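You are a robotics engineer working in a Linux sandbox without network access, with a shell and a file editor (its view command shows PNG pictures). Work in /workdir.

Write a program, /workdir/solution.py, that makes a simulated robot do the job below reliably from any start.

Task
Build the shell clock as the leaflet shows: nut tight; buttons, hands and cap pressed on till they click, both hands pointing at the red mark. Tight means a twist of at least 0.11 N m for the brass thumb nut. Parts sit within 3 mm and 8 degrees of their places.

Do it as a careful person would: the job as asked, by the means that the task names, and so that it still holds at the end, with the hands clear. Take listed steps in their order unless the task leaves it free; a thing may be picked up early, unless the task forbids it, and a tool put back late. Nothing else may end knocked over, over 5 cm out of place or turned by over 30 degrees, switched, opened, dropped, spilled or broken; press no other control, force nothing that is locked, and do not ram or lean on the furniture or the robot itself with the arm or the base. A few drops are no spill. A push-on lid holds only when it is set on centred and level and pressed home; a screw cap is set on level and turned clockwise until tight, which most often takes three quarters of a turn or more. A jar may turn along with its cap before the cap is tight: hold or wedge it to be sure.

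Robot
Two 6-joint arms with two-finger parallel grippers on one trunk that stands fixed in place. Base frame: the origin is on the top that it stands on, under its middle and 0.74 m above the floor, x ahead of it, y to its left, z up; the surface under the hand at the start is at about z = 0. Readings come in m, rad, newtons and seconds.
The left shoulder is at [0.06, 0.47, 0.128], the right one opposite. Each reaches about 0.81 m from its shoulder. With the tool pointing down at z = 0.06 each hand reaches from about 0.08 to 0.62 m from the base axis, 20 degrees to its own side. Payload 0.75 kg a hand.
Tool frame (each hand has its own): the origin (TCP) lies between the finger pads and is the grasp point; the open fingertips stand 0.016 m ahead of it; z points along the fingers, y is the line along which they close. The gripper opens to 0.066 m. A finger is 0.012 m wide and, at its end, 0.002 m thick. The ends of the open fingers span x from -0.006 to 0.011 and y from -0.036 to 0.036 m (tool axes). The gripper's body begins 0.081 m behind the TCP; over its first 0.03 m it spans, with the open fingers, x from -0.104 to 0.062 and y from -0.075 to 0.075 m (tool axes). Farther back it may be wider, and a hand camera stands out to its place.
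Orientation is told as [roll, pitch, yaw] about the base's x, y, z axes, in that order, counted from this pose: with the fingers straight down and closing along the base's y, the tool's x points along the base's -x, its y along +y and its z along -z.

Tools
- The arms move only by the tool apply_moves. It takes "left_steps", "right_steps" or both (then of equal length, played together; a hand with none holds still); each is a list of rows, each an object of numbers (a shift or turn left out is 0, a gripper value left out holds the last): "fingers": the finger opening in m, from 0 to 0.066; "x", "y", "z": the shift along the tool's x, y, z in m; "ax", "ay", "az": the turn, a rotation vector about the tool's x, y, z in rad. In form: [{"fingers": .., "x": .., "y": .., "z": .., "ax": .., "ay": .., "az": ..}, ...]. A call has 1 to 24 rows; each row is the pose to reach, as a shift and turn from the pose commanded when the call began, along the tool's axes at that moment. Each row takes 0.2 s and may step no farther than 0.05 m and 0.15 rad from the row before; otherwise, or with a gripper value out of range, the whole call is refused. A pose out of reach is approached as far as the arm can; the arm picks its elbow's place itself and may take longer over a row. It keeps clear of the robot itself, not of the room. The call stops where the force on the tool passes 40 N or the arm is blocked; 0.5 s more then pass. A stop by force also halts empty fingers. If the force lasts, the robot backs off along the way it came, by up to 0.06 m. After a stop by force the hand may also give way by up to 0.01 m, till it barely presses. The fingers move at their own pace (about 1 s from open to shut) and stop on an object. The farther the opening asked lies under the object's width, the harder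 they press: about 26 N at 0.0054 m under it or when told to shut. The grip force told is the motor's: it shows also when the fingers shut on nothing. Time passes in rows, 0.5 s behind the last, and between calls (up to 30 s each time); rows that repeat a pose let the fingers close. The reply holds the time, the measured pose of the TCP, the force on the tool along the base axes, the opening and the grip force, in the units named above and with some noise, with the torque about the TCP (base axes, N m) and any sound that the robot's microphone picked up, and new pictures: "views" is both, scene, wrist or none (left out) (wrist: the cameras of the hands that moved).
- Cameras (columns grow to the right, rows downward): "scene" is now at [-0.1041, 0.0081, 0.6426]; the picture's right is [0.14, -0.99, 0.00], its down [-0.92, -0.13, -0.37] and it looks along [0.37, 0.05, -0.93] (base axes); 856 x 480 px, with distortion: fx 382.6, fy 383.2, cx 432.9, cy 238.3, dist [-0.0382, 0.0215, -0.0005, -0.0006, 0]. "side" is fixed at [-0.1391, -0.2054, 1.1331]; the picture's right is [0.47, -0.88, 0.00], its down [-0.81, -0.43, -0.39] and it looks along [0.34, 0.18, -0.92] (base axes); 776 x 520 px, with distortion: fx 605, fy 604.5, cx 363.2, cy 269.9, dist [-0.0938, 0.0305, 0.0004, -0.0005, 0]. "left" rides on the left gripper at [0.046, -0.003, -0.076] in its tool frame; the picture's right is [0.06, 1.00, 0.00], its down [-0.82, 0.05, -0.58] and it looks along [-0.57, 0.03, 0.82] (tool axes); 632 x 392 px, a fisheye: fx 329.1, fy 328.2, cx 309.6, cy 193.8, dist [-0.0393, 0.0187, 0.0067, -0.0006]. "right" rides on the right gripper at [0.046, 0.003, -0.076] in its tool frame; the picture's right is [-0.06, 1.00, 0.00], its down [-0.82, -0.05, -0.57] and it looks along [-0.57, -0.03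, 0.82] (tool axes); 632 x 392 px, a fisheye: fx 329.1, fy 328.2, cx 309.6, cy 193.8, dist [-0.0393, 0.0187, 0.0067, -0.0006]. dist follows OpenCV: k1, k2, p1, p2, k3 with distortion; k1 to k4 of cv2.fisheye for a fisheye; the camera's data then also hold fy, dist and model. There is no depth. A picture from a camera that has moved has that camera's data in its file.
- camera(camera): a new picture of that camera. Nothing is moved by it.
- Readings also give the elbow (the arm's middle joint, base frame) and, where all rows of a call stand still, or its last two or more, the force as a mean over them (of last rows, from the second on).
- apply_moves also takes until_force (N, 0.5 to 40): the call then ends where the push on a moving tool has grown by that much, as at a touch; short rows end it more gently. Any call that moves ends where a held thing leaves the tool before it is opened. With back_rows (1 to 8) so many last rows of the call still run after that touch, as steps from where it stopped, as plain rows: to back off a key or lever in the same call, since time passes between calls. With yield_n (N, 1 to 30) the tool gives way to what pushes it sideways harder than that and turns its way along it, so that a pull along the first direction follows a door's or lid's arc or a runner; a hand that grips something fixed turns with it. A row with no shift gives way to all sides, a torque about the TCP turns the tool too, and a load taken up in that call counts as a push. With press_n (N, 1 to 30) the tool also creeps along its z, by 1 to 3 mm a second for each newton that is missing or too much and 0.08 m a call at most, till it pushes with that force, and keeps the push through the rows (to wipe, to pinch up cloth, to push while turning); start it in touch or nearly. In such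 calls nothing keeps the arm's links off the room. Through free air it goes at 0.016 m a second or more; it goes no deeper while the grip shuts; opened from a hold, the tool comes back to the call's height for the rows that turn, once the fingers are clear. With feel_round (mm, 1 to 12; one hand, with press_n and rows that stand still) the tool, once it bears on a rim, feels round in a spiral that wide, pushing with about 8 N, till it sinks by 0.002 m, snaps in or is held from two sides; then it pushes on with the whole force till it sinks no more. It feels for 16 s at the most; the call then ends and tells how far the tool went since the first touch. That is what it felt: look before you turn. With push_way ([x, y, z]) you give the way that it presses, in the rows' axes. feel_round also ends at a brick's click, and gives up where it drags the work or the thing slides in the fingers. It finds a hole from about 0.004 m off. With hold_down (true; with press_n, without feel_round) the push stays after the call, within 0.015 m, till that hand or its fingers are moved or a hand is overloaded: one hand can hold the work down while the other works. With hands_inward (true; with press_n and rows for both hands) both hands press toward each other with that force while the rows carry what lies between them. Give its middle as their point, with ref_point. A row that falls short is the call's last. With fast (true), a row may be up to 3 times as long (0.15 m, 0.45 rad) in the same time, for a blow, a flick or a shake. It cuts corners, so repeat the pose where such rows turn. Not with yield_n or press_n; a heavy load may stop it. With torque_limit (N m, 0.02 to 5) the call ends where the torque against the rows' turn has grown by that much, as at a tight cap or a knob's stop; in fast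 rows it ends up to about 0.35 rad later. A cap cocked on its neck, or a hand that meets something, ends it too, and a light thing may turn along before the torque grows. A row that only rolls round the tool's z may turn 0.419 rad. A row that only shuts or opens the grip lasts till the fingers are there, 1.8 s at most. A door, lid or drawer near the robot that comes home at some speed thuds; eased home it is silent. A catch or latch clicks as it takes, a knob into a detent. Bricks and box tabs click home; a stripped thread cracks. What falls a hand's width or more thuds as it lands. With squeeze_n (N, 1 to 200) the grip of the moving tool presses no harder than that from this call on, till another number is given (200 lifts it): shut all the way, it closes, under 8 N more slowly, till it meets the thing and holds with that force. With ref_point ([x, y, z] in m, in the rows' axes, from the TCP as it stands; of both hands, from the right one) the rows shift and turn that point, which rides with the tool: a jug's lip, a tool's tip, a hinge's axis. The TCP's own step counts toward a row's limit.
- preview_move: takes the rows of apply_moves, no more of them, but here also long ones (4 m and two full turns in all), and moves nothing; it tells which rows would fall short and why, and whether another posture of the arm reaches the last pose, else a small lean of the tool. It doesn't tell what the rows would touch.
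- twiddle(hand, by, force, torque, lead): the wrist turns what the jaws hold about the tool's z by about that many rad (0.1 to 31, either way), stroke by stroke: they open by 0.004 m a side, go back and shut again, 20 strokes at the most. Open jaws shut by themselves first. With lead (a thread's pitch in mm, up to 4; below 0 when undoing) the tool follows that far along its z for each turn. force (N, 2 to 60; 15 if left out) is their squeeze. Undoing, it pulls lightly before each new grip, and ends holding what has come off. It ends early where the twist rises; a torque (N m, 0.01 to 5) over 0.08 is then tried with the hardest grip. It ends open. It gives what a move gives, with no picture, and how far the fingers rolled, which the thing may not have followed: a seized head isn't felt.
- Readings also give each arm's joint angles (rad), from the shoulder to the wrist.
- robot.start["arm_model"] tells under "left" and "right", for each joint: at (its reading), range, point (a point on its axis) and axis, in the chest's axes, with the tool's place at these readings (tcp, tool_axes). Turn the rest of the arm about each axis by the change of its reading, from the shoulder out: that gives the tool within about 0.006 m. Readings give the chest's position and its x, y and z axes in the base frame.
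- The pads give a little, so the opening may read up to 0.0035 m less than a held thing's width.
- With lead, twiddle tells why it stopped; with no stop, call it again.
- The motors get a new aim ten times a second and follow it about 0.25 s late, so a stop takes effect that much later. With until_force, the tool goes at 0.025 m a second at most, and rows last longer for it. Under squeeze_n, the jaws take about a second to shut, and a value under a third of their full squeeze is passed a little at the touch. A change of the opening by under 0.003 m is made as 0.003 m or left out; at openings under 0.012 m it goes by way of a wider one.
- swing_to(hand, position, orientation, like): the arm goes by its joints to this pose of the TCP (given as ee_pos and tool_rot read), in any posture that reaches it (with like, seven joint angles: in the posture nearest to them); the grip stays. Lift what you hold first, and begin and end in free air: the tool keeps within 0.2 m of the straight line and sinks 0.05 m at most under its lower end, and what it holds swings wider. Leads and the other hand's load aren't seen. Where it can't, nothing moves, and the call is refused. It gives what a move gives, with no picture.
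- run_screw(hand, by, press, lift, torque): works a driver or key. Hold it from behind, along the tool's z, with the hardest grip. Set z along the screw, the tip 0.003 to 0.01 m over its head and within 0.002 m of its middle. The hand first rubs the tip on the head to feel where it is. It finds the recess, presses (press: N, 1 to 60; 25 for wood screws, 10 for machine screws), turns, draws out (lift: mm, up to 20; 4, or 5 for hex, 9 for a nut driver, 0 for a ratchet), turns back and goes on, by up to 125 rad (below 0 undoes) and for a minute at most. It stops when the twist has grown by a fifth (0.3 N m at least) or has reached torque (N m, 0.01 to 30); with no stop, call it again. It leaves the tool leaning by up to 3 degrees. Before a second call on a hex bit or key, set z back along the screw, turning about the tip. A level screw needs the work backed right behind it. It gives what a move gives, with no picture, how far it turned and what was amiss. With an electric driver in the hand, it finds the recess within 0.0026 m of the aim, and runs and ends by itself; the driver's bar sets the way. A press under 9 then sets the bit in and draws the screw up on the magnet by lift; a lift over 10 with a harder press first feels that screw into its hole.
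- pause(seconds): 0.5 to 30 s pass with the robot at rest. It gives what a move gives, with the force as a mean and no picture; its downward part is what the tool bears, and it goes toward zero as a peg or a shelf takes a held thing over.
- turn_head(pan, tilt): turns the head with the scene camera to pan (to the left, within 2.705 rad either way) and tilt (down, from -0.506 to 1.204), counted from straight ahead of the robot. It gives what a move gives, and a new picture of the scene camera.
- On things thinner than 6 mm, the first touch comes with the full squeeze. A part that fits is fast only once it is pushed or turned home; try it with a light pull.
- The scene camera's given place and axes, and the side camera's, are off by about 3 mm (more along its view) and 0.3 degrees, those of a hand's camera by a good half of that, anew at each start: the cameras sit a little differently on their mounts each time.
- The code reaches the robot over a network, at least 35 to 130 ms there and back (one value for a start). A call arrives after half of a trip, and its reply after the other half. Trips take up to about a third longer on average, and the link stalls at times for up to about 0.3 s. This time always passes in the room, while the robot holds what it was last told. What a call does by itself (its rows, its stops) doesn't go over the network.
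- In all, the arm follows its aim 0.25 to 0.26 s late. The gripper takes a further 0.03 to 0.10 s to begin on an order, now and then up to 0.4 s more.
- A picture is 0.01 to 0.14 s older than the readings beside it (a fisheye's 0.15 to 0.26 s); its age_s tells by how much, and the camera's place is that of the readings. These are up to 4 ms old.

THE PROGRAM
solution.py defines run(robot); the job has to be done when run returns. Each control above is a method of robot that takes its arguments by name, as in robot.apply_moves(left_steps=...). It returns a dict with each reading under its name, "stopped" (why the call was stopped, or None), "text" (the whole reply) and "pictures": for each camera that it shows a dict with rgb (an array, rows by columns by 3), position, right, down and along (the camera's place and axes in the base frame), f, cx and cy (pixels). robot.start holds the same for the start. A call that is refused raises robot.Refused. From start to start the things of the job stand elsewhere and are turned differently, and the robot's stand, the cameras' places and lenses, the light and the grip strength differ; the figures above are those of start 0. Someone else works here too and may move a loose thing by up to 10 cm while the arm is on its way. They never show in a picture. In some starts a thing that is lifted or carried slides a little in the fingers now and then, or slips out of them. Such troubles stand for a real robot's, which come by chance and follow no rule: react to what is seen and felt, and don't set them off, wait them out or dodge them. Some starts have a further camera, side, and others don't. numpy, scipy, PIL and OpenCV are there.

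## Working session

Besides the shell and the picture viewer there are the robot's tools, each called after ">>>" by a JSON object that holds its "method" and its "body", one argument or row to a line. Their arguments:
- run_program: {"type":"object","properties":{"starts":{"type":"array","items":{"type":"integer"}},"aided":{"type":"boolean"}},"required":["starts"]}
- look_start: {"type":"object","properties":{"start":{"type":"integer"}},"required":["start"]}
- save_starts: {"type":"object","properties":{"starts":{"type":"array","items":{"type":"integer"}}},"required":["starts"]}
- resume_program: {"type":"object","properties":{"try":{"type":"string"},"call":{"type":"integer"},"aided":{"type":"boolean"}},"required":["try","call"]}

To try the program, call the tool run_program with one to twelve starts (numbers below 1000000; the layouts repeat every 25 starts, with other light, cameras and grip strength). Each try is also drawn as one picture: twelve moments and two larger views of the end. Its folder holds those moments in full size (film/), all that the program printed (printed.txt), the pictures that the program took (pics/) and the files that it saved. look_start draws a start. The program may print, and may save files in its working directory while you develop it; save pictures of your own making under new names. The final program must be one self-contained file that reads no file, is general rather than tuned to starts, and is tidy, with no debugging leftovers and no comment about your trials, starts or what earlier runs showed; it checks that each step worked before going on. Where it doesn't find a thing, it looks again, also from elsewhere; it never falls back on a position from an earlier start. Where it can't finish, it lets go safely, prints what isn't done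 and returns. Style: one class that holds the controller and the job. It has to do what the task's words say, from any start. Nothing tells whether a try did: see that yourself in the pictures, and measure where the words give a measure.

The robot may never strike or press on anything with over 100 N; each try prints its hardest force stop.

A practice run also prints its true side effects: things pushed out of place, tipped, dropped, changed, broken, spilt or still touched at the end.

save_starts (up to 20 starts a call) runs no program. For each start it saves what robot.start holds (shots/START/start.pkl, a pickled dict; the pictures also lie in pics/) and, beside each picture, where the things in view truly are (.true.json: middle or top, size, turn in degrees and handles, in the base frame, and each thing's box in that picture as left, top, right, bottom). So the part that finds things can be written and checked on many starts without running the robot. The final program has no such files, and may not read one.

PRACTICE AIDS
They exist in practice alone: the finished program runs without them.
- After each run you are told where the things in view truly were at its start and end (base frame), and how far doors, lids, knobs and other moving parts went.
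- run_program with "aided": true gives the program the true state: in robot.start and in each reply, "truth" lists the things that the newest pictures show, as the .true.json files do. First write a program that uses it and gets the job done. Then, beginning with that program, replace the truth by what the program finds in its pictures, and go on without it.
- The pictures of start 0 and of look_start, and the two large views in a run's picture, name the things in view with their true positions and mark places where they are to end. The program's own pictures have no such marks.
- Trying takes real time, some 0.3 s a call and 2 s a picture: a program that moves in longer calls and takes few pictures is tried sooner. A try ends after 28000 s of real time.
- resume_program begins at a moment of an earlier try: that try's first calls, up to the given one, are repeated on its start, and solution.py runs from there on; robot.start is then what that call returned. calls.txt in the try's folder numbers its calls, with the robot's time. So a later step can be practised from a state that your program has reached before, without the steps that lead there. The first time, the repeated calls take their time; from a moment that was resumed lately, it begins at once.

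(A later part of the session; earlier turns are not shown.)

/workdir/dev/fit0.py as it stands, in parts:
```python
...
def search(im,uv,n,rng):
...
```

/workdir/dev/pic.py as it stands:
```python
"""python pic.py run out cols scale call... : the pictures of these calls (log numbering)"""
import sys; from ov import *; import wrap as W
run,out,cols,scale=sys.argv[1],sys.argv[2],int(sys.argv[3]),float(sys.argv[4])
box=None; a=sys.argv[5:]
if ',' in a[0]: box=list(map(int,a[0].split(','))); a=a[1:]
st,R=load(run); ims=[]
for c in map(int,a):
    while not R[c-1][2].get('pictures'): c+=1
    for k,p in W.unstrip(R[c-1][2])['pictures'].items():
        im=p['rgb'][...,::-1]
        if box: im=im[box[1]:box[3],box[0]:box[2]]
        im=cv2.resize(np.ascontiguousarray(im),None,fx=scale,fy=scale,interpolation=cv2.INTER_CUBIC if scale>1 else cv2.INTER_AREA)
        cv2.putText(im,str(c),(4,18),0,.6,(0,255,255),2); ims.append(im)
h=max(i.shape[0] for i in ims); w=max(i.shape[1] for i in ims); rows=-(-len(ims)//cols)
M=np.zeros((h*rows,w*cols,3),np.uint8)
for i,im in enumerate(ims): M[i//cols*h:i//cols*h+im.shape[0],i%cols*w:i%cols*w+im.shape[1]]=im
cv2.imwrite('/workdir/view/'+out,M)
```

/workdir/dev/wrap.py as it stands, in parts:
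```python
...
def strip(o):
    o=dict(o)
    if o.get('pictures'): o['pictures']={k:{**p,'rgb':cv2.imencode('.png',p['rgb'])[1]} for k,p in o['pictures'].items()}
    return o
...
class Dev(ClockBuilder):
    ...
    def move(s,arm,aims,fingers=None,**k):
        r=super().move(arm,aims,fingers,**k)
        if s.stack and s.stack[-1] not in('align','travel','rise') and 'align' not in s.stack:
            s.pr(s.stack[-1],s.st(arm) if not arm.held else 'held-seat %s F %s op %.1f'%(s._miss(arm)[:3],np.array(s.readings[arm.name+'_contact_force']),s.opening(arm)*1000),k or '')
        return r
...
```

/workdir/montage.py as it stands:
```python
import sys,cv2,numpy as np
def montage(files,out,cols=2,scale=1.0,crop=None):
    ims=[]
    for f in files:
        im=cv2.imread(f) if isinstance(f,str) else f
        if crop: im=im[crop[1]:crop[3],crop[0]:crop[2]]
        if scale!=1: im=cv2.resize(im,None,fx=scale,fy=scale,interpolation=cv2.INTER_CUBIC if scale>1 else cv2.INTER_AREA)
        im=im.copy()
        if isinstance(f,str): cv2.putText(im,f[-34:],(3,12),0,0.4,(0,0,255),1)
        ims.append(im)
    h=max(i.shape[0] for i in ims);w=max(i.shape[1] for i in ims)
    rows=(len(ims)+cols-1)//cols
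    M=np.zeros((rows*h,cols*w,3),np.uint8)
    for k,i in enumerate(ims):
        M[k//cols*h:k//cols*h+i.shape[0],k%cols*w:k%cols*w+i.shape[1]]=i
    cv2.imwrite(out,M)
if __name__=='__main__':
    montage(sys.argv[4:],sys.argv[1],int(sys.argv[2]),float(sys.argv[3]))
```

>>> {"method": "run_program", "body": {
  "starts": [0,2,3,4,5,6]
}}

```text
start 0: the program ran to its end; ended at 588 s after 273 calls; force stops 8, the hardest at 49 N; side effects: none; picture: runs/012_start0/film.png
truly, at the start (base frame, m): clock face middle [0.182, 0.026, 0.049], turned 0.0 degrees; cork washer middle [0.146, -0.206, 0.022], turned 90.0 degrees; drilled sand dollar middle [0.246, -0.206, 0.024], turned 90.0 degrees; starfish button middle [0.195, 0.343, 0.019], turned -175.0 degrees; scallop button middle [0.349, 0.351, 0.02], turned -116.0 degrees; scallop button middle [0.206, 0.174, 0.02], turned -90.0 degrees; scallop button middle [0.361, 0.174, 0.02], turned -90.0 degrees; cockle button middle [0.286, 0.174, 0.021], turned -90.0 degrees; cockle button middle [0.041, 0.238, 0.009], turned 135.0 degrees; cockle button middle [0.265, 0.3, 0.021], turned 21.0 degrees; cockle button middle [0.342, 0.247, 0.021], turned 27.0 degrees; sea glass button middle [0.031, 0.174, 0.009], turned 125.0 degrees; sea glass button middle [0.276, 0.359, 0.021], turned -16.0 degrees; sea glass button middle [0.206, 0.244, 0.021], turned -90.0 degrees; sea glass button middle [0.092, 0.354, 0.021], turned 146.0 degrees; brass thumb nut middle [0.327, -0.158, 0.016], turned 25.0 degrees
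truly, at the end (base frame, m): clock face middle [0.181, 0.028, 0.049], turned 0.0 degrees; cork washer middle [0.146, -0.206, 0.022], turned 90.0 degrees; drilled sand dollar middle [0.246, -0.206, 0.024], turned 90.0 degrees; starfish button middle [0.182, 0.117, 0.049], turned 155.0 degrees; scallop button middle [0.092, 0.029, 0.05], turned -61.0 degrees; scallop button middle [0.27, 0.028, 0.05], turned -74.0 degrees; scallop button middle [0.181, -0.061, 0.05], turned -90.0 degrees; cockle button middle [0.286, 0.174, 0.021], turned -90.0 degrees; cockle button middle [0.041, 0.238, 0.009], turned 135.0 degrees; cockle button middle [0.226, 0.105, 0.051], turned 3.0 degrees; cockle button middle [0.136, -0.048, 0.051], turned -4.0 degrees; sea glass button middle [0.031, 0.174, 0.009], turned 125.0 degrees; sea glass button middle [0.276, 0.359, 0.021], turned -16.0 degrees; sea glass button middle [0.206, 0.244, 0.021], turned -90.0 degrees; sea glass button middle [0.092, 0.354, 0.021], turned 146.0 degrees; brass thumb nut middle [0.327, -0.158, 0.016], turned 25.0 degrees
done 6 calls 273 t 587.8 cpu 45

start 2: the program ran to its end; ended at 219 s after 110 calls; force stops 0; side effects: none; picture: runs/012_start2/film.png
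truly, at the start (base frame, m): clock face middle [0.296, 0.044, 0.049], turned -90.0 degrees; cork washer middle [0.196, -0.156, 0.022], turned 90.0 degrees; drilled sand dollar middle [0.296, -0.156, 0.024], turned 90.0 degrees; starfish button middle [0.242, 0.401, 0.019], turned -126.0 degrees; scallop button middle [0.414, 0.37, 0.02], turned 141.0 degrees; scallop button middle [0.256, 0.224, 0.02], turned -90.0 degrees; scallop button middle [0.406, 0.261, 0.02], turned 172.0 degrees; cockle button middle [0.336, 0.224, 0.021], turned -90.0 degrees; cockle button middle [0.183, 0.33, 0.021], turned 163.0 degrees; cockle button middle [0.336, 0.294, 0.021], turned -90.0 degrees; cockle button middle [0.411, 0.294, 0.021], turned -90.0 degrees; sea glass button middle [0.082, 0.226, 0.009], turned -148.0 degrees; sea glass button middle [0.341, 0.41, 0.021], turned 45.0 degrees; sea glass button middle [0.258, 0.304, 0.021], turned 50.0 degrees; sea glass button middle [0.184, 0.404, 0.021], turned 92.0 degrees; brass thumb nut middle [0.365, -0.113, 0.016], turned -58.0 degrees
truly, at the end (base frame, m): clock face middle [0.348, -0.035, 0.049], turned -89.0 degrees; cork washer middle [0.348, -0.034, 0.044], turned 82.0 degrees; drilled sand dollar middle [0.348, -0.036, 0.05], turned 80.0 degrees; starfish button middle [0.242, 0.401, 0.019], turned -126.0 degrees; scallop button middle [0.414, 0.37, 0.02], turned 141.0 degrees; scallop button middle [0.256, 0.224, 0.02], turned -90.0 degrees; scallop button middle [0.406, 0.261, 0.02], turned 172.0 degrees; cockle button middle [0.336, 0.224, 0.021], turned -90.0 degrees; cockle button middle [0.183, 0.33, 0.021], turned 163.0 degrees; cockle button middle [0.336, 0.294, 0.021], turned -90.0 degrees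; cockle button middle [0.411, 0.294, 0.021], turned -90.0 degrees; sea glass button middle [0.082, 0.226, 0.009], turned -148.0 degrees; sea glass button middle [0.341, 0.41, 0.021], turned 45.0 degrees; sea glass button middle [0.258, 0.304, 0.021], turned 50.0 degrees; sea glass button middle [0.184, 0.404, 0.021], turned 92.0 degrees; brass thumb nut middle [0.365, -0.113, 0.016], turned -58.0 degrees
done 2 calls 110 t 219.2 cpu 18

start 3: the program ran to its end; ended at 350 s after 192 calls; force stops 0; side effects: none; picture: runs/012_start3/film.png
truly, at the start (base frame, m): clock face middle [0.346, -0.056, 0.049], turned -90.0 degrees; cork washer middle [0.246, -0.256, 0.022], turned 90.0 degrees; drilled sand dollar middle [0.346, -0.256, 0.024], turned 90.0 degrees; starfish button middle [0.278, 0.282, 0.019], turned 147.0 degrees; scallop button middle [0.485, 0.301, 0.02], turned -73.0 degrees; scallop button middle [0.306, 0.124, 0.02], turned -90.0 degrees; scallop button middle [0.461, 0.124, 0.02], turned -90.0 degrees; cockle button middle [0.386, 0.124, 0.021], turned -90.0 degrees; cockle button middle [0.231, 0.162, 0.021], turned -40.0 degrees; cockle button middle [0.361, 0.227, 0.021], turned -46.0 degrees; cockle button middle [0.444, 0.258, 0.021], turned -149.0 degrees; sea glass button middle [0.176, 0.072, 0.021], turned -87.0 degrees; sea glass button middle [0.386, 0.264, 0.021], turned -90.0 degrees; sea glass button middle [0.296, 0.188, 0.021], turned -69.0 degrees; sea glass button middle [0.2, 0.277, 0.021], turned -107.0 degrees; brass thumb nut middle [0.437, -0.201, 0.016], turned -73.0 degrees
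truly, at the end (base frame, m): clock face middle [0.337, -0.07, 0.049], turned -90.0 degrees; cork washer middle [0.337, -0.07, 0.044], turned 94.0 degrees; drilled sand dollar middle [0.337, -0.07, 0.05], turned 109.0 degrees; starfish button middle [0.278, 0.282, 0.019], turned 147.0 degrees; scallop button middle [0.485, 0.301, 0.02], turned -73.0 degrees; scallop button middle [0.306, 0.124, 0.02], turned -90.0 degrees; scallop button middle [0.461, 0.124, 0.02], turned -90.0 degrees; cockle button middle [0.386, 0.124, 0.021], turned -90.0 degrees; cockle button middle [0.231, 0.162, 0.021], turned -40.0 degrees; cockle button middle [0.361, 0.227, 0.021], turned -46.0 degrees; cockle button middle [0.444, 0.258, 0.021], turned -149.0 degrees; sea glass button middle [0.176, 0.072, 0.021], turned -87.0 degrees; sea glass button middle [0.386, 0.264, 0.021], turned -90.0 degrees; sea glass button middle [0.296, 0.188, 0.021], turned -69.0 degrees; sea glass button middle [0.2, 0.277, 0.021], turned -107.0 degrees; brass thumb nut middle [0.14, -0.077, 0.004], turned -107.0 degrees
done 2 calls 192 t 350.4 cpu 20

start 4: the program ran to its end; ended at 784 s after 378 calls; force stops 0; side effects: none; picture: runs/012_start4/film.png
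truly, at the start (base frame, m): clock face middle [0.346, -0.056, 0.049], turned -90.0 degrees; cork washer middle [0.246, -0.256, 0.022], turned 90.0 degrees; drilled sand dollar middle [0.346, -0.256, 0.024], turned 90.0 degrees; starfish button middle [0.294, 0.253, 0.019], turned 3.0 degrees; scallop button middle [0.457, 0.311, 0.02], turned 127.0 degrees; scallop button middle [0.306, 0.124, 0.02], turned -90.0 degrees; scallop button middle [0.455, 0.157, 0.02], turned 156.0 degrees; cockle button middle [0.386, 0.124, 0.021], turned -90.0 degrees; cockle button middle [0.19, 0.194, 0.021], turned 111.0 degrees; cockle button middle [0.386, 0.194, 0.021], turned -90.0 degrees; cockle button middle [0.461, 0.194, 0.021], turned -90.0 degrees; sea glass button middle [0.131, 0.126, 0.009], turned -136.0 degrees; sea glass button middle [0.373, 0.302, 0.021], turned 48.0 degrees; sea glass button middle [0.306, 0.194, 0.021], turned -90.0 degrees; sea glass button middle [0.238, 0.252, 0.021], turned -71.0 degrees; brass thumb nut middle [0.446, -0.256, 0.016], turned -90.0 degrees
truly, at the end (base frame, m): clock face middle [0.345, -0.055, 0.049], turned -90.0 degrees; cork washer middle [0.246, -0.256, 0.022], turned 90.0 degrees; drilled sand dollar middle [0.346, -0.256, 0.024], turned 90.0 degrees; starfish button middle [0.434, -0.055, 0.049], turned -10.0 degrees; scallop button middle [0.457, 0.311, 0.02], turned 127.0 degrees; scallop button middle [0.346, -0.144, 0.05], turned -104.0 degrees; scallop button middle [0.137, 0.0, 0.008], turned 157.0 degrees; cockle button middle [0.139, 0.062, 0.009], turned -120.0 degrees; cockle button middle [0.19, 0.194, 0.021], turned 111.0 degrees; cockle button middle [0.268, -0.011, 0.051], turned -135.0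 degrees; cockle button middle [0.461, 0.194, 0.021], turned -90.0 degrees; sea glass button middle [0.131, 0.126, 0.009], turned -136.0 degrees; sea glass button middle [0.373, 0.302, 0.021], turned 48.0 degrees; sea glass button middle [0.306, 0.194, 0.021], turned -90.0 degrees; sea glass button middle [0.238, 0.252, 0.021], turned -71.0 degrees; brass thumb nut middle [0.446, -0.256, 0.016], turned -90.0 degrees
done 3 calls 378 t 784.3 cpu 69

start 5: the program ran to its end; ended at 591 s after 334 calls; force stops 0; side effects: none; picture: runs/012_start5/film.png
truly, at the start (base frame, m): clock face middle [0.352, -0.069, 0.049], turned -98.0 degrees; cork washer middle [0.246, -0.256, 0.022], turned 90.0 degrees; drilled sand dollar middle [0.346, -0.256, 0.024], turned 90.0 degrees; starfish button middle [0.271, 0.298, 0.019], turned 140.0 degrees; scallop button middle [0.536, 0.265, 0.008], turned -95.0 degrees; scallop button middle [0.318, 0.152, 0.02], turned -170.0 degrees; scallop button middle [0.5, 0.192, 0.02], turned 135.0 degrees; cockle button middle [0.386, 0.124, 0.021], turned -90.0 degrees; cockle button middle [0.231, 0.194, 0.021], turned -90.0 degrees; cockle button middle [0.386, 0.194, 0.021], turned -90.0 degrees; cockle button middle [0.461, 0.194, 0.021], turned -90.0 degrees; sea glass button middle [0.22, 0.103, 0.021], turned -161.0 degrees; sea glass button middle [0.35, 0.309, 0.021], turned 134.0 degrees; sea glass button middle [0.306, 0.194, 0.021], turned -90.0 degrees; sea glass button middle [0.199, 0.26, 0.021], turned -134.0 degrees; brass thumb nut middle [0.309, -0.313, 0.016], turned 0.0 degrees
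truly, at the end (base frame, m): clock face middle [0.307, -0.128, 0.049], turned -99.0 degrees; cork washer middle [0.306, -0.129, 0.044], turned 89.0 degrees; drilled sand dollar middle [0.307, -0.129, 0.05], turned 111.0 degrees; starfish button middle [0.271, 0.298, 0.019], turned 140.0 degrees; scallop button middle [0.536, 0.265, 0.008], turned -95.0 degrees; scallop button middle [0.318, 0.152, 0.02], turned -170.0 degrees; scallop button middle [0.5, 0.192, 0.02], turned 135.0 degrees; cockle button middle [0.386, 0.124, 0.021], turned -90.0 degrees; cockle button middle [0.231, 0.194, 0.021], turned -90.0 degrees; cockle button middle [0.386, 0.194, 0.021], turned -90.0 degrees; cockle button middle [0.461, 0.194, 0.021], turned -90.0 degrees; sea glass button middle [0.22, 0.103, 0.021], turned -161.0 degrees; sea glass button middle [0.35, 0.309, 0.021], turned 134.0 degrees; sea glass button middle [0.306, 0.194, 0.021], turned -90.0 degrees; sea glass button middle [0.199, 0.26, 0.021], turned -134.0 degrees; brass thumb nut middle [0.126, -0.002, 0.004], turned -113.0 degrees
done 2 calls 334 t 591.3 cpu 26

start 6: the program ran to its end; ended at 701 s after 425 calls; force stops 0; side effects: none; picture: runs/012_start6/film.png
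truly, at the start (base frame, m): clock face middle [0.346, -0.006, 0.049], turned -90.0 degrees; cork washer middle [0.246, -0.206, 0.022], turned 90.0 degrees; drilled sand dollar middle [0.346, -0.206, 0.024], turned 90.0 degrees; starfish button middle [0.272, 0.322, 0.019], turned 58.0 degrees; scallop button middle [0.499, 0.319, 0.02], turned -135.0 degrees; scallop button middle [0.306, 0.174, 0.02], turned -90.0 degrees; scallop button middle [0.451, 0.171, 0.02], turned 73.0 degrees; cockle button middle [0.398, 0.187, 0.021], turned -157.0 degrees; cockle button middle [0.209, 0.225, 0.021], turned 24.0 degrees; cockle button middle [0.366, 0.237, 0.021], turned -87.0 degrees; cockle button middle [0.425, 0.271, 0.021], turned -54.0 degrees; sea glass button middle [0.157, 0.153, 0.009], turned -58.0 degrees; sea glass button middle [0.365, 0.355, 0.021], turned -156.0 degrees; sea glass button middle [0.306, 0.244, 0.021], turned -90.0 degrees; sea glass button middle [0.215, 0.357, 0.021], turned -45.0 degrees; brass thumb nut middle [0.419, -0.145, 0.016], turned 10.0 degrees
truly, at the end (base frame, m): clock face middle [0.342, -0.014, 0.049], turned -90.0 degrees; cork washer middle [0.343, -0.014, 0.044], turned 72.0 degrees; drilled sand dollar middle [0.343, -0.014, 0.05], turned 105.0 degrees; starfish button middle [0.272, 0.323, 0.019], turned 58.0 degrees; scallop button middle [0.499, 0.32, 0.02], turned -135.0 degrees; scallop button middle [0.306, 0.175, 0.02], turned -90.0 degrees; scallop button middle [0.451, 0.172, 0.02], turned 73.0 degrees; cockle button middle [0.398, 0.188, 0.021], turned -157.0 degrees; cockle button middle [0.209, 0.226, 0.021], turned 24.0 degrees; cockle button middle [0.366, 0.238, 0.021], turned -87.0 degrees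; cockle button middle [0.425, 0.272, 0.021], turned -54.0 degrees; sea glass button middle [0.157, 0.153, 0.009], turned -58.0 degrees; sea glass button middle [0.365, 0.356, 0.021], turned -156.0 degrees; sea glass button middle [0.306, 0.245, 0.021], turned -90.0 degrees; sea glass button middle [0.215, 0.358, 0.021], turned -45.0 degrees; brass thumb nut middle [0.128, -0.004, 0.004], turned -7.0 degrees
done 2 calls 425 t 700.7 cpu 25
```

```bash
cd /workdir; cat > dev/sm.py <<'E'
"""python sm.py run [from to]: compact story of a run"""
import sys,re
lo,hi=(int(sys.argv[2]),int(sys.argv[3])) if len(sys.argv)>3 else (0,1e9)
out=''
for l in open(f'/workdir/runs/{sys.argv[1]}/log.txt'):
    w=l.split()
    if not w or not w[0].isdigit(): out+=l; continue
    if not lo<=int(w[0])<=hi: continue
    t=re.sub(r'\s+',' ',l[5:]).strip().replace('[ ','[')
    if w[1]=='PLAN': out+='\n%s %s'%(w[0],re.sub(r' cpu.*| spot None| turn \d+','',t[5:]))
    elif w[1]=='descend' and 'held-seat' in t: out+=' '+re.search(r'\[.*?\]',t).group()+'F'+re.search(r'F \[.* (\S+)\]',t).group(1)
    elif w[1]=='TEXT': out+=' <'+('snap' if 'snap' in t else 'pop' if 'pop' in t else t[7:60])+'>'
    elif '->' in w and w[1] not in('sink',) and (w[3]!='True' or w[1] not in('pick','mount')): out+=' %s@%s=%s'%(w[1],w[0],w[3][0])
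    elif w[1]=='STEP': out+=' => '+w[-1]
    elif w[1] in('tw','NOTE'): out+='\n  '+t
print(out)
E
python dev/sm.py 012_start0; python dev/sm.py 012_start4
```

```text
17 ('starfish', 12) t=32 left cost 0.9 at [196.6 342.7 12.0] tilt 0 [-0.2 0.0 6.4]F2.0 insert@36=p <snap> sits@43=T => True
45 ('scallop', 3) t=87 left cost 0.3 at [205.7 175.8 12.0] tilt 0 [0.2 -2.2 6.9]F3.0 [0.2 -0.7 9.2]F1.9 insert@68=p <snap> sits@77=T => True
79 ('scallop', 6) t=146 left cost 0.3 at [361.6 175.8 12.0] tilt 0 [-0.6 -0.6 6.9]F1.1 insert@97=p <snap> sits@107=F => True
109 ('scallop', 9) t=198 left cost 3.2 at [349.6 349.7 12.0] tilt 0 [0.7 -0.7 5.8]F1.9 insert@130=p <snap> sits@137=T => True
139 ('cockle', 1) t=261 left cost 0.2 at [42.4 237.8 0.0] tilt 0 <stopped in row 15 (left hand): the force on the tool > pick@146=F => False
149 ('cockle', 1) t=289 left cost 0.2 at [264.9 299.1 12.0] tilt 0 [0.6 0.1 5.7]F1.8 insert@171=p <snap> sits@179=T => True
181 ('cockle', 5) t=356 left cost 0.3 at [42.4 237.8 0.0] tilt 0 <stopped in row 14 (left hand): the force on the tool > pick@188=F => False
191 ('cockle', 5) t=384 left cost 0.2 at [42.4 237.8 0.0] tilt 0 <stopped in row 14 (left hand): the force on the tool > pick@197=F => False
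200 ('cockle', 5) t=409 left cost 0.2 at [42.4 237.8 0.0] tilt 0 <stopped in row 14 (left hand): the force on the tool > pick@206=F => False
209 ('cockle', 7) t=434 left cost 0.2 at [42.4 237.8 0.0] tilt 0 <stopped in row 14 (left hand): the force on the tool > pick@215=F => False
218 ('cockle', 7) t=458 left cost 0.2 at [340.7 247.3 12.0] tilt 0 [-1.0 -0.3 7.3]F1.6 insert@237=p <snap> sits@244=T => True
246 ('cockle', 11) t=512 left cost 0.3 at [42.4 237.8 0.0] tilt 0 <stopped in row 14 (left hand): the force on the tool > pick@253=F => False
256 ('cockle', 11) t=540 left cost 0.2 at [42.4 237.8 0.0] tilt 0 <stopped in row 15 (left hand): the force on the tool > pick@262=F => False
265 ('cockle', 11) t=564 left cost 0.3 at [42.4 237.8 0.0] tilt 0 <stopped in row 14 (left hand): the force on the tool > pick@271=F => False

17 ('starfish', 12) t=33 left cost 1.9 at [298.8 252.5 12.0] tilt 20 [-0.5 1.5 2.3]F2.2 insert@37=p <snap> sits@53=T => True
55 ('scallop', 3) t=107 right cost 1.7 at [309.6 123.9 12.0] tilt 20 [-0.6 1.2 7.8]F3.0 insert@75=p <snap> sits@83=T => True
85 ('scallop', 6) t=164 left cost 0.5 at [457.5 155.8 12.0] tilt 0 [1.3 0.0 10.9]F0.7 [-0.5 -0.4 16.8]F2.2 [1.5 -1.2 15.7]F1.3 [1.2 -1.4 16.3]F-0.4 [1.0 -2.6 22.8]F1.0 [1.4 -2.8 22.3]F1.8 [0.8 -2.9 21.3]F1.4 [0.5 -3.3 22.9]F1.5 [0.6 -3.5 20.1]F1.0 [1.8 -2.1 18.6]F1.2 [1.3 -3.1 24.4]F1.1 [1.8 -3.4 25.0]F2.2 insert@204=N mount@204=F set_down@216=T => False
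218 ('scallop', 6) t=376 right cost 0.4 at [140.2 0.0 0.0] tilt 0 pick@221=F => False
223 ('scallop', 6) t=391 right cost 0.4 at [140.2 0.0 0.0] tilt 0 pick@233=F => False
236 ('scallop', 9) t=430 left cost 0.4 at [140.2 0.0 0.0] tilt 0 pick@242=F => False
245 ('scallop', 9) t=455 left cost 0.4 at [140.2 0.0 0.0] tilt 0 pick@250=F => False
253 ('scallop', 9) t=476 left cost 0.4 at [140.2 0.0 0.0] tilt 0 pick@263=F => False
266 ('cockle', 1) t=515 left cost 2.2 at [388.6 193.4 12.0] tilt 0 spot [140.0 60.0 0.0] pick@270=F => False
272 ('cockle', 1) t=538 left cost 2.2 at [388.6 123.6 12.0] tilt 0 spot [140.0 60.0 0.0] set_down@290=T => False
292 ('cockle', 1) t=586 right cost 0.2 at [141.8 61.0 0.0] tilt 0 pick@299=F => False
302 ('cockle', 5) t=612 right cost 0.2 at [141.8 61.0 0.0] tilt 0 pick@308=F => False
311 ('cockle', 5) t=634 right cost 0.2 at [141.8 61.0 0.0] tilt 0 pick@315=F => False
318 ('cockle', 5) t=651 right cost 0.2 at [141.8 61.0 0.0] tilt 0 pick@324=F => False
327 ('cockle', 7) t=673 left cost 0.2 at [414.5 249.3 12.0] tilt 0 [0.7 -0.5 7.4]F3.0 insert@344=p <snap> sits@351=T => True
353 ('cockle', 11) t=721 right cost 0.8 at [141.8 61.0 0.0] tilt 10 pick@359=F => False
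362 ('cockle', 11) t=742 right cost 0.8 at [141.8 61.0 0.0] tilt 10 pick@369=F => False
372 ('cockle', 11) t=768 right cost 0.8 at [141.8 61.0 0.0] tilt 10 pick@376=F => False
```

```bash
cd /workdir; awk '($1>=218 && $1<=235) || ($1>=266 && $1<=271)|| ($1>=292 && $1<=300)' runs/012_start4/log.txt | grep -v survey | cut -c1-150; echo;  awk '($1>=139 && $1<=147)' runs/012_start0/log.txt | cut -c1-250; cd dev; python pic.py 012_start0 a.png 2 1 142 148;  python pic.py 012_start4 b.png 2 1 221 227 270 296; cd ..; python montage.py view/c.png 1 1 view/a.png view/b.png
```

```text
 218 PLAN ('scallop', 6) t=376 right cost 0.4 at [140.2   0.0   0.0] turn 75 tilt 0 spot None cpu 0.2
 220 align x1 [-0.4 -0.8  0.4] lag [-0.4 10.7  8.5  2.7 -0.4  3.5]
 221 fit 54 sight_thing 0.59 n77 [  1.3   4.4  -6.6 -25.5  -6.1   0.0]
 221 pick -> False
 221 STEP ('scallop', 6) False
 223 PLAN ('scallop', 6) t=391 right cost 0.4 at [140.2   0.0   0.0] turn 75 tilt 0 spot None cpu 0.2
 225 align x1 [0.3 0.4 0.1] lag [-0.4 10.7  8.5  2.7 -0.4  3.5]
 226 fit 55 sight_thing 0.63 n77 [  1.2   3.9  -5.6 -26.4  -1.1  -0.0]
 227 align x1 [-0.6 -0.3  0.1] lag [-0.4 10.7  8.5  2.7 -0.4  3.5]
 228 fit 56 sight_thing 0.62 n77 [-0.6  1.3 -0.3  5.0  8.5  0.0]
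 233 align x5 [-0.6 -1.3  4.6] lag [ -3.3  30.0  13.0   3.4 -26.2  -3.5]
 233 pick -> False
 233 STEP ('scallop', 6) False
 266 PLAN ('cockle', 1) t=515 left cost 2.2 at [388.6 193.4  12.0] turn 315 tilt 0 spot [140.0  60.0   0.0] cpu 7.3
 269 align x2 [-0.7 -0.4 -1.4] lag [ 0.2 15.6  8.1  1.9 -1.3  0.0]
 270 fit 63 sight_thing 0.01 n67 [-2.1  3.7 -0.7 -0.1 -0.0  0.0]
 270 pick -> False
 270 STEP ('cockle', 1) False
 292 PLAN ('cockle', 1) t=586 right cost 0.2 at [141.8  61.0   0.0] turn 75 tilt 0 spot None cpu 0.6
 296 align x2 [ 1.2  1.1 -1.2] lag [-1.3 17.5  4.9  2.8 -2.5  0.2]
 297 fit 67 sight_thing 0.61 n77 [  0.2   4.7  -8.3 -30.3  14.1  -0.0]
 298 align x1 [ 0.6  0.9 -0.5] lag [-1.3 17.5  4.9  2.8 -2.5  0.2]
 299 fit 68 sight_thing 0.54 n76 [ 0.6  0.0  1.3 -1.0 13.2  0.0]
 299 pick -> False
 299 STEP ('cockle', 1) False

 139 survey True face [ 183.1   30.6 1560.1] san:0.1 coc:0.3 coc:0.4 coc:0.4 coc:0.4 sea:0.8 sea:1.3 sea:1.4 sea:1.5 was:0.3 nut:1.0 hou:2.5 min:1.9 cap:0.3
 139 PLAN ('cockle', 1) t=261 left cost 0.2 at [ 42.4 237.8   0.0] turn 270 tilt 0 spot None cpu 0.2
 141 align x1 [ 0.1  0.2 -1.1] lag [-0.9  8.9 12.5 -1.8 -3.7 -0.2]
 142 fit 45 sight_thing 0.70 n80 [  1.2   0.8  -5.2 290.5 143.1  21.6]
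 144 align x2 [0.1 0.7 0.8] lag [ -3.4  10.7  11.7  -1.4 -10.4  -1.8]
 145 fit 46 sight_thing 0.65 n76 [ -1.5   2.5  -0.2 -33.4  -1.7  -0.0]
 146 TEXT ['stopped in row 15 (left hand): the force on the tool passed its limit at 40 N (the readings are from after the stop); the commanded pose is now the measured one']
 146 align x1 [inf inf inf] lag [ -3.4  10.7  11.7  -1.4 -10.4  -1.8]
 146 pick -> False
 146 STEP ('cockle', 1) False
```

View /workdir/view/c.png

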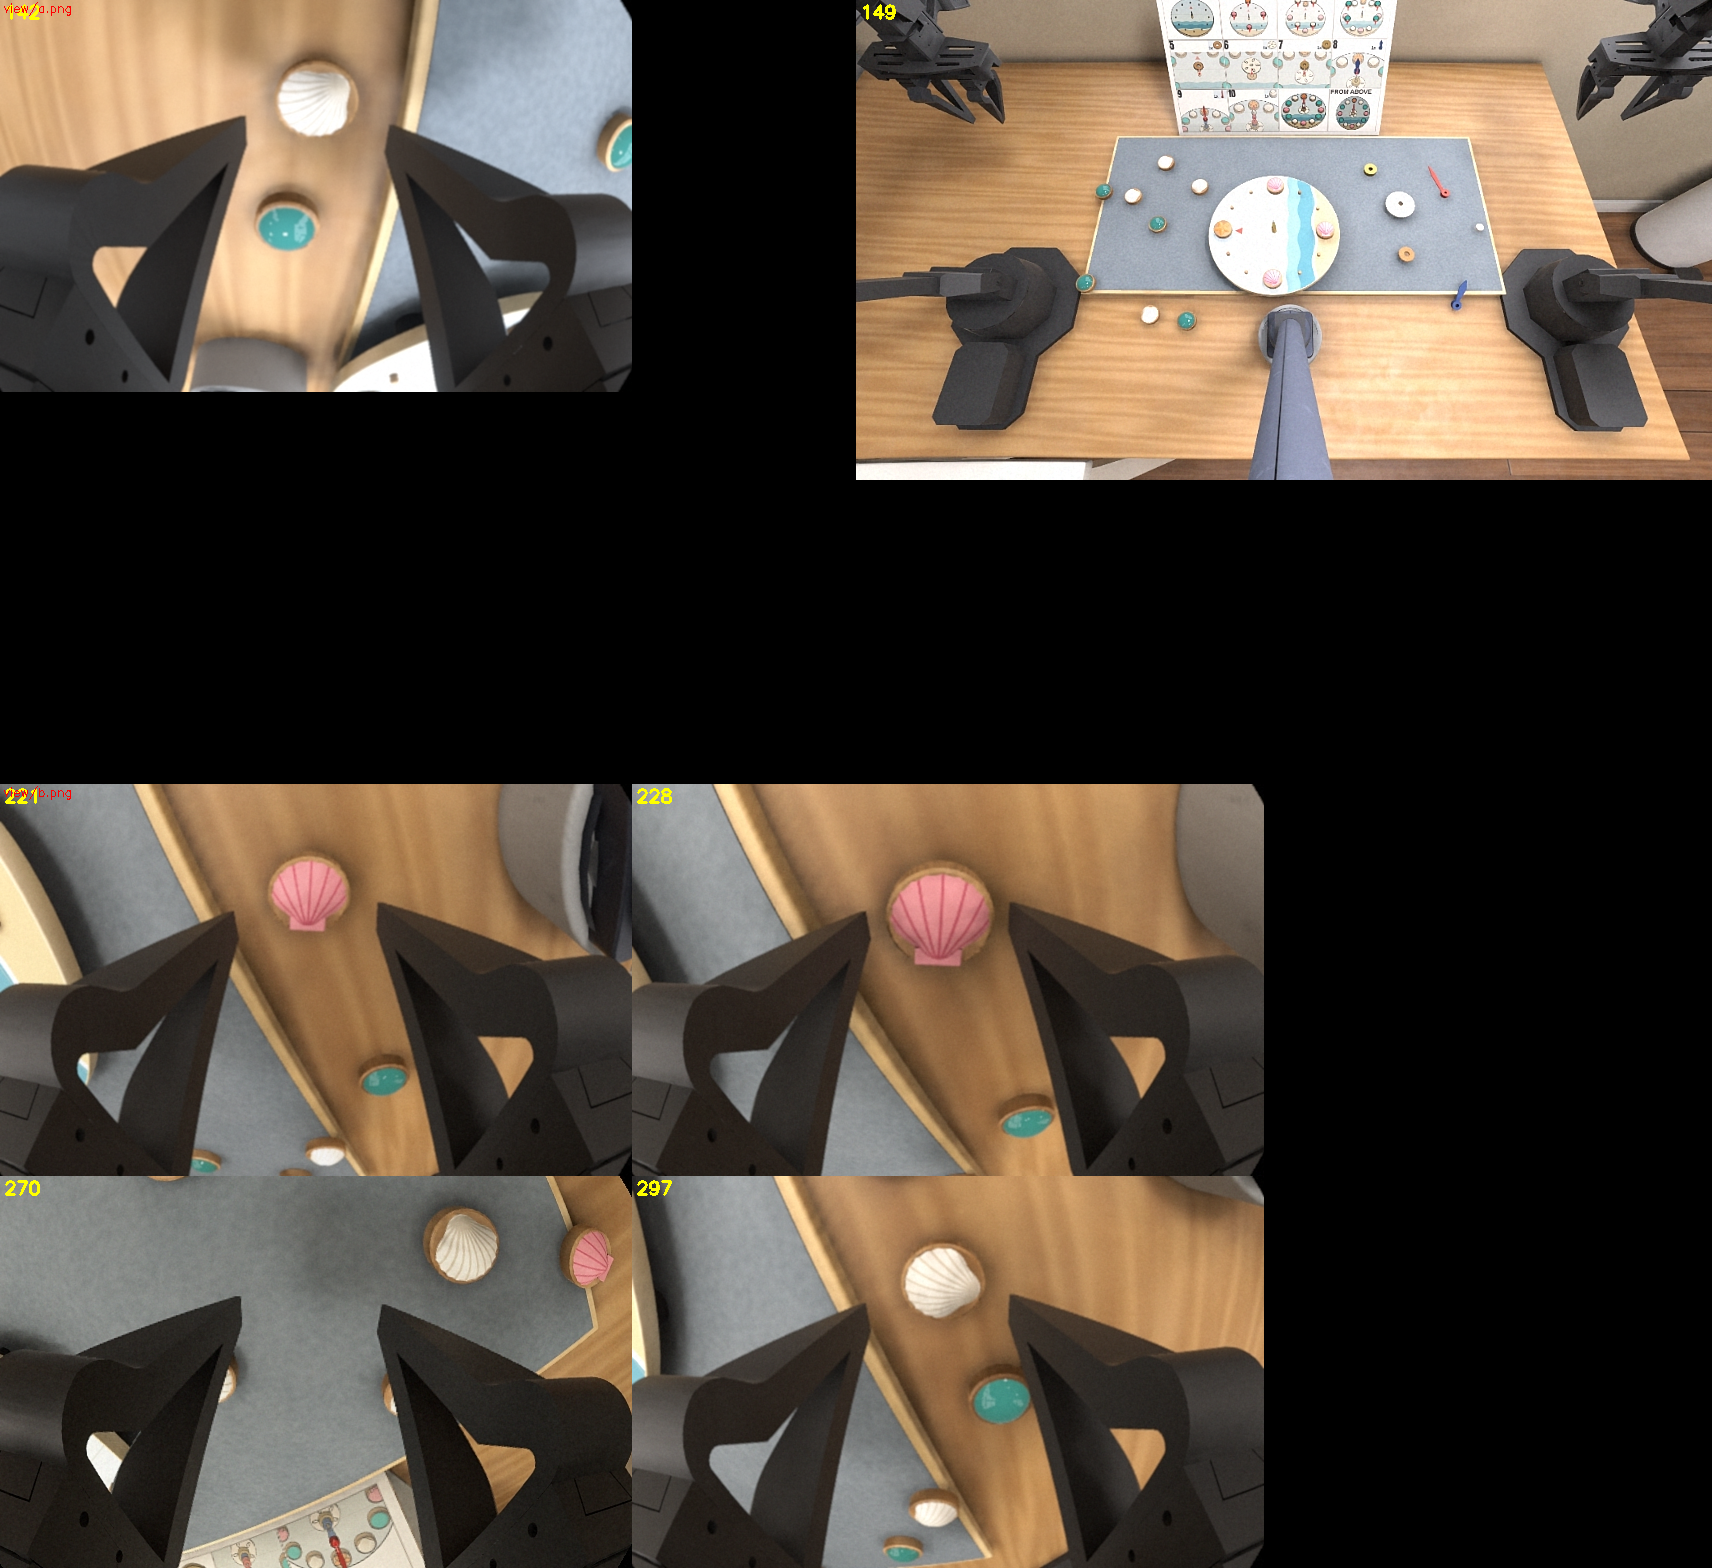

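```bash
cd /workdir; grep -h "sight_thing" runs/012_start[04]/log.txt | awk '$5>0.75 {gsub(/[\[\]]/," "); printf "%s:%s ", $5,$9}'; echo; for s in 2 3 5 6; do python dev/sm.py 012_start$s | cut -c1-420; done
```

```text
0.84:0.5 0.84:-0.2 0.80:-0.6 0.93:0.3 0.86:-0.7 0.93:0.2 0.81:-0.1 0.86:-0.2 0.79:0.1 0.82:0.0 0.83:-0.4 0.92:0.1 0.93:-1.7 0.93:0.3 0.93:1.0 0.91:0.3 0.82:-0.7 0.91:0.4 0.88:-1.2 0.93:0.1 0.87:-1.1 0.92:-0.2 

17 ('washer', None) t=31 right cost 0.2 at [201.3 -165.6 20.0] tilt 0 [-0.3 0.8 23.8]F2.0 insert@39=p sits@50=T => True
52 ('sand dollar', None) t=96 right cost 0.6 at [301.9 -167.2 20.0] tilt 0 [-0.2 0.8 18.8]F1.3 insert@72=p sits@81=T => True
83 ('nut', None) t=152 right cost 1.8 at [304.7 -167.1 12.0] tilt 0 pick@88=F => False
90 ('nut', None) t=170 right cost 1.8 at [304.7 -167.1 12.0] tilt 0 pick@95=F => False
97 ('nut', None) t=188 right cost 1.8 at [304.7 -167.1 12.0] tilt 0 pick@107=F => False

17 ('washer', None) t=31 right cost 0.2 at [249.2 -257.4 20.0] tilt 0 [1.1 0.5 21.1]F2.3 insert@41=p sits@49=T => True
51 ('sand dollar', None) t=96 right cost 0.1 at [349.7 -256.7 20.0] tilt 0 [-0.3 1.1 20.8]F2.8 insert@72=p sits@80=T => True
82 ('nut', None) t=150 right cost 0.4 at [443.6 -201.3 12.0] tilt 0 [1.1 0.3 9.9]F3.5 [1.0 -0.7 10.7]F1.2 [-0.3 0.7 14.2]F2.3 [-0.1 1.8 18.9]F2.2 [3.6 6.1 31.1]F9.2 [3.0 7.2 33.6]F10.7 [5.2 6.8 33.7]F7.0 [3.7 5.4 33.7]F9.6 [5.1 5.8 34.2]F4.9 [5.6 5.9 34.0]F5.0 [2.9 7.8 34.0]F4.3 [3.8 6.7 34.7]F0.9 insert@154=N mount@154=F set_down@165=T => False
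167 ('nut', None) t=290 right cost 0.5 at [125.7 2.3 0.0] tilt 0 pick@170=F => False
172 ('nut', None) t=305 right cost 5.1 at [66.2 -67.5 0.0] tilt 30 spot [140.0 -80.0 0.0] set_down@191=T => False

17 ('washer', None) t=32 right cost 0.2 at [241.2 -259.4 20.0] tilt 0 [-1.1 1.2 20.6]F1.7 insert@39=p sits@50=T => True
52 ('sand dollar', None) t=98 right cost 0.3 at [343.6 -258.7 20.0] tilt 0 [-0.6 0.7 16.5]F1.5 insert@69=p sits@77=T => True
79 ('nut', None) t=142 right cost 0.8 at [308.8 -318.1 12.0] tilt 0 [-1.2 0.0 9.5]F2.7 [-0.1 0.3 11.5]F2.3 [1.0 -0.0 19.1]F9.6 [-0.0 -0.9 15.0]F2.0 [0.4 1.1 20.9]F1.1 [0.1 2.0 22.1]F1.6 [1.1 2.2 26.9]F5.7 [2.5 6.2 32.7]F10.8 [3.0 5.5 32.7]F10.4 [2.3 6.0 32.4]F12.0 [3.9 5.3 32.4]F11.2 [3.7 5.6 32.6]F10.3 insert@148=N mount@148=F set_down@159=T => False
161 ('nut', None) t=281 right cost 0.6 at [117.8 -2.1 0.0] tilt 0 [0.5 -0.1 7.9]F1.4 [-0.1 -0.1 10.2]F1.9 [-0.3 -0.1 12.7]F2.3 [-0.6 0.7 16.0]F2.4 [2.8 5.1 30.9]F13.5 [3.9 9.2 33.0]F13.1 [5.7 7.7 32.0]F10.0 [4.6 9.0 32.2]F8.1 [5.2 8.1 32.3]F4.7 [4.4 7.8 32.1]F3.4 [5.3 8.2 34.3]F2.2 [3.9 9.4 36.4]F1.4 insert@234=N mount@234=F set_down@245=T => False
248 ('nut', None) t=435 right cost 0.6 at [124.0 -2.1 0.0] tilt 0 [0.2 0.3 7.7]F2.3 [-0.2 -0.2 10.0]F2.1 [0.5 -0.6 9.4]F2.3 [0.2 0.2 12.1]F1.2 [-0.7 1.1 16.3]F2.2 [0.5 2.9 22.8]F3.7 [2.2 6.3 32.3]F11.8 [2.4 6.7 31.8]F11.8 [2.8 6.6 30.9]F12.3 [1.3 4.1 25.4]F4.6 [3.1 7.2 33.9]F8.2 [2.2 7.5 33.5]F10.4 insert@321=N mount@321=F set_down@332=T => False

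17 ('washer', None) t=32 right cost 0.2 at [241.2 -203.5 20.0] tilt 0 [1.1 0.4 19.7]F1.9 insert@35=p sits@45=T => True
47 ('sand dollar', None) t=85 right cost 0.1 at [341.7 -202.9 20.0] tilt 0 [1.1 1.3 21.7]F2.7 insert@73=p sits@85=T => True
87 ('nut', None) t=155 right cost 0.4 at [417.5 -143.0 12.0] tilt 0 [1.3 0.2 13.0]F1.8 [1.4 -0.1 20.8]F2.1 [3.6 3.7 33.0]F9.6 [1.0 2.7 20.4]F2.4 [2.1 2.9 26.0]F2.7 [2.1 2.4 24.0]F3.2 [2.4 3.7 31.3]F4.7 [1.7 5.2 32.2]F5.8 [2.4 6.1 33.5]F8.5 [4.1 5.6 33.0]F10.0 [4.0 5.8 32.9]F9.9 [5.3 5.3 32.9]F9.7 insert@170=N mount@170=F set_down@180=T => False
182 ('nut', None) t=313 right cost 0.5 at [125.7 2.0 0.0] tilt 0 [0.9 -0.6 13.5]F1.8 [-0.5 0.2 19.4]F1.2 [3.0 4.5 33.1]F10.9 [0.9 2.8 21.9]F1.3 [1.9 3.1 27.9]F2.3 [2.1 3.1 27.6]F1.9 [2.1 3.0 26.6]F1.9 [3.1 2.7 29.0]F1.6 [2.7 2.5 25.8]F2.5 [1.7 3.4 28.4]F3.4 [2.8 2.7 27.8]F1.7 [2.1 2.8 26.4]F3.4 insert@290=N mount@290=F set_down@301=T => False
303 ('nut', None) t=512 right cost 0.5 at [125.7 -0.0 0.0] tilt 0 [0.8 0.6 13.3]F1.1 [1.4 1.6 22.4]F1.8 [1.9 2.3 22.1]F1.7 [1.9 2.8 26.3]F2.6 [1.3 3.3 28.8]F2.5 [1.7 3.0 27.2]F2.5 [2.5 3.0 27.6]F3.3 [2.1 2.1 27.2]F2.4 [1.4 3.5 29.0]F1.9 [1.8 3.2 27.4]F2.7 [2.4 2.5 27.6]F2.0 [2.6 2.7 27.5]F2.4 insert@412=N mount@412=F set_down@424=T => False
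```

```bash
cd /workdir; grep -E "survey" runs/012_start2/log.txt | cut -c1-220 | head -8; awk '($1>=28 && $1<=50) || ($1>=72 && $1<=81)' runs/012_start2/log.txt | grep -v survey | sed -E 's/ +/ /g; s/off \[[^]]*\]//' | cut -c1-130; cd dev; python pic.py 012_start2 a.png 3 1 200,60,700,400 17 52 83; python pic.py 012_start2 b.png 3 0.79 50 81 88;cd ..; python -c "
import cv2,numpy as np
a=cv2.imread('view/a.png');b=cv2.imread('view/b.png');cv2.imwrite('view/c.png',np.vstack([a[:,:1497],b[:,:1497]]))"
```

```text
   6 survey True face [302.0  40.0   3.9] san:0.4 sta:1.4 sca:0.4 sca:0.5 sca:0.6 coc:0.4 coc:0.4 coc:0.4 coc:0.6 sea:0.9 sea:1.1 sea:1.2 sea:1.4 was:0.5 nut:0.8 hou:2.6 min:1.5 cap:0.7
  17 survey True face [354.0 -44.0  14.1] san:1.2 sta:1.4 sca:0.5 sca:0.5 sca:0.7 coc:0.4 coc:0.4 coc:0.4 coc:0.5 sea:0.8 sea:1.3 sea:1.3 sea:1.4 was:0.4 hou:2.6 min:1.5 cap:0.7
  52 survey True face [351.8 -43.4   2.0] san:1.1 sta:1.5 sca:0.4 sca:0.4 sca:0.6 coc:0.4 coc:0.4 coc:0.4 coc:0.5 sea:0.8 sea:1.3 sea:1.4 sea:1.4 nut:3.8 hou:2.6 min:1.5 cap:0.7
  83 survey True face [351.7 -43.3   2.8] sta:1.5 sca:0.4 sca:0.5 sca:0.7 coc:0.4 coc:0.4 coc:0.4 coc:0.5 sea:0.7 sea:1.3 sea:1.3 sea:1.4 nut:3.4 hou:2.6 min:1.5 cap:0.7 ?:inf ?:inf
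  90 survey True face [351.7 -43.3   2.8] sta:1.4 sca:0.4 sca:0.5 sca:0.7 coc:0.4 coc:0.4 coc:0.5 coc:0.5 sea:0.8 sea:1.4 sea:1.4 sea:1.4 nut:3.4 hou:2.6 min:1.5 cap:0.7 ?:inf ?:inf
  97 survey True face [351.7 -43.3   2.8] sta:1.5 sca:0.4 sca:0.4 sca:0.6 coc:0.4 coc:0.4 coc:0.4 coc:0.5 sea:0.7 sea:1.3 sea:1.4 sea:1.4 nut:3.4 hou:2.6 min:1.5 cap:0.7 ?:inf ?:inf
 28 fit 12 sight_held 0.74 n62 [ 0.9 1.0 0.9 -9.1 4.9 0.0]
 28 pick -> True
 30 fit 13 sight_held 0.73 n62 [ 1.0 1.1 0.3 -5.7 3.8 -0.0]
 30 fit 14 sight_face 0.88 n177 [-7.4 15.7 -0.2 31.6 -4.2 4.7]
 30  face [351.8 -43.3 4.3] held-seat [ 6.7 -16.6 75.1 10.0 36.2 -7.2]
 33 align x3 [-0.4 0.3 0.4] lag [-0.6 1.3 12.3 2.1 -2.8 -0.2]
 34 fit 15 sight_held 0.69 n62 [ 1.0 1.1 0.3 -6.9 4.5 -0.0]
 34 fit 16 sight_face 0.91 n152 [ 0.2 0.2 -0.4 0.2 -0.4 -0.1]
 34  face [351.7 -43.4 3.8] held-seat [-0.5 0.1 50.7 -0.4 3.2 0.7]
 35 descend held-seat [-0.3 0.8 23.8] F [0.4 0.8 2.0] op 25.1 
 36 sink held-seat [-0.6 0.7 20.4] F [0.2 0.4 2.3] op 25.1 
 37 sink held-seat [-0.4 1.0 18.3] F [-0.1 1.4 1.8] op 25.1 
 38 sink held-seat [-0.3 1.0 17.4] F [0.3 1.2 1.5] op 25.1 
 39 sink held-seat [-0.1 1.1 15.5] F [0.9 1.4 3.1] op 25.1 
 39 sink -> True
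 39 insert -> pose
 40 sink held-seat [-0.7 0.1 15.4] F [2.8 3.4 2.0] op 25.1 
 41 sink held-seat [-0.3 0.5 14.8] F [-0.4 0.9 1.0] op 25.1 
 42 sink held-seat [-0.3 0.5 11.5] F [0.5 1.3 2.0] op 25.1 
 43 sink held-seat [-0.3 0.5 8.7] F [0.4 1.0 2.1] op 25.1 
 44 sink held-seat [-0.4 0.6 6.1] F [0.4 1.1 3.0] op 25.1 
 45 sink held-seat [-0.3 0.7 4.6] F [-0.5 1.0 3.1] op 25.1 
 46 sink held-seat [-0.2 0.8 2.7] F [0.6 0.5 2.1] op 25.1 
 47 sink held-seat [0.0 1.1 1.4] F [0.5 0.8 4.1] op 25.1 
 47 sink -> True
 48 finish held-seat [-0.0 2.7 1.4] F [2.5 4.9 2.4] op 33.8 
 50 fit 17 sight_face 0.88 n161 [ 0.2 0.1 0.1 0.6 0.4 -1.4]
 50  face [351.8 -43.4 2.0]
 50 fit 18 sits 0.81 n77 [-0.0 0.6 -0.7 10.2 -8.2 -0.0]
 50 sits -> True
 50 mount -> True
 50 STEP ('washer', None) True
 72 sink held-seat [ 0.1 0.9 10.6] F [-0.3 1.1 2.8] op 51.7 
 72 sink -> True
 72 insert -> pose
 73 sink held-seat [-0.3 0.4 10.4] F [0.4 0.5 1.2] op 51.7 
 74 sink held-seat [-0.1 0.8 8.5] F [0.1 1.5 1.6] op 51.7 
 75 sink held-seat [0.1 0.9 5.7] F [0.3 0.5 2.0] op 51.7 
 76 sink held-seat [-0.0 0.7 4.2] F [-0.1 0.5 1.5] op 51.7 
 77 sink held-seat [0.1 0.9 3.0] F [1.4 0.8 2.3] op 51.7 
 78 sink held-seat [-0.6 -0.1 0.2] F [0.0 0.6 1.5] op 51.7 
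 78 sink -> True
 79 finish held-seat [-0.5 -0.0 -0.9] F [0.1 2.0 1.7] op 60.8 
 81 fit 26 sight_face 0.88 n209 [-0.2 -0.1 0.0 0.4 -0.6 -0.5]
 81  face [351.7 -43.3 2.8]
 81 fit 27 sits 0.84 n76 [ 0.0 -0.2 -0.1 -9.1 3.2 -0.0]
 81 sits -> True
 81 mount -> True
 81 STEP ('sand dollar', None) True
```

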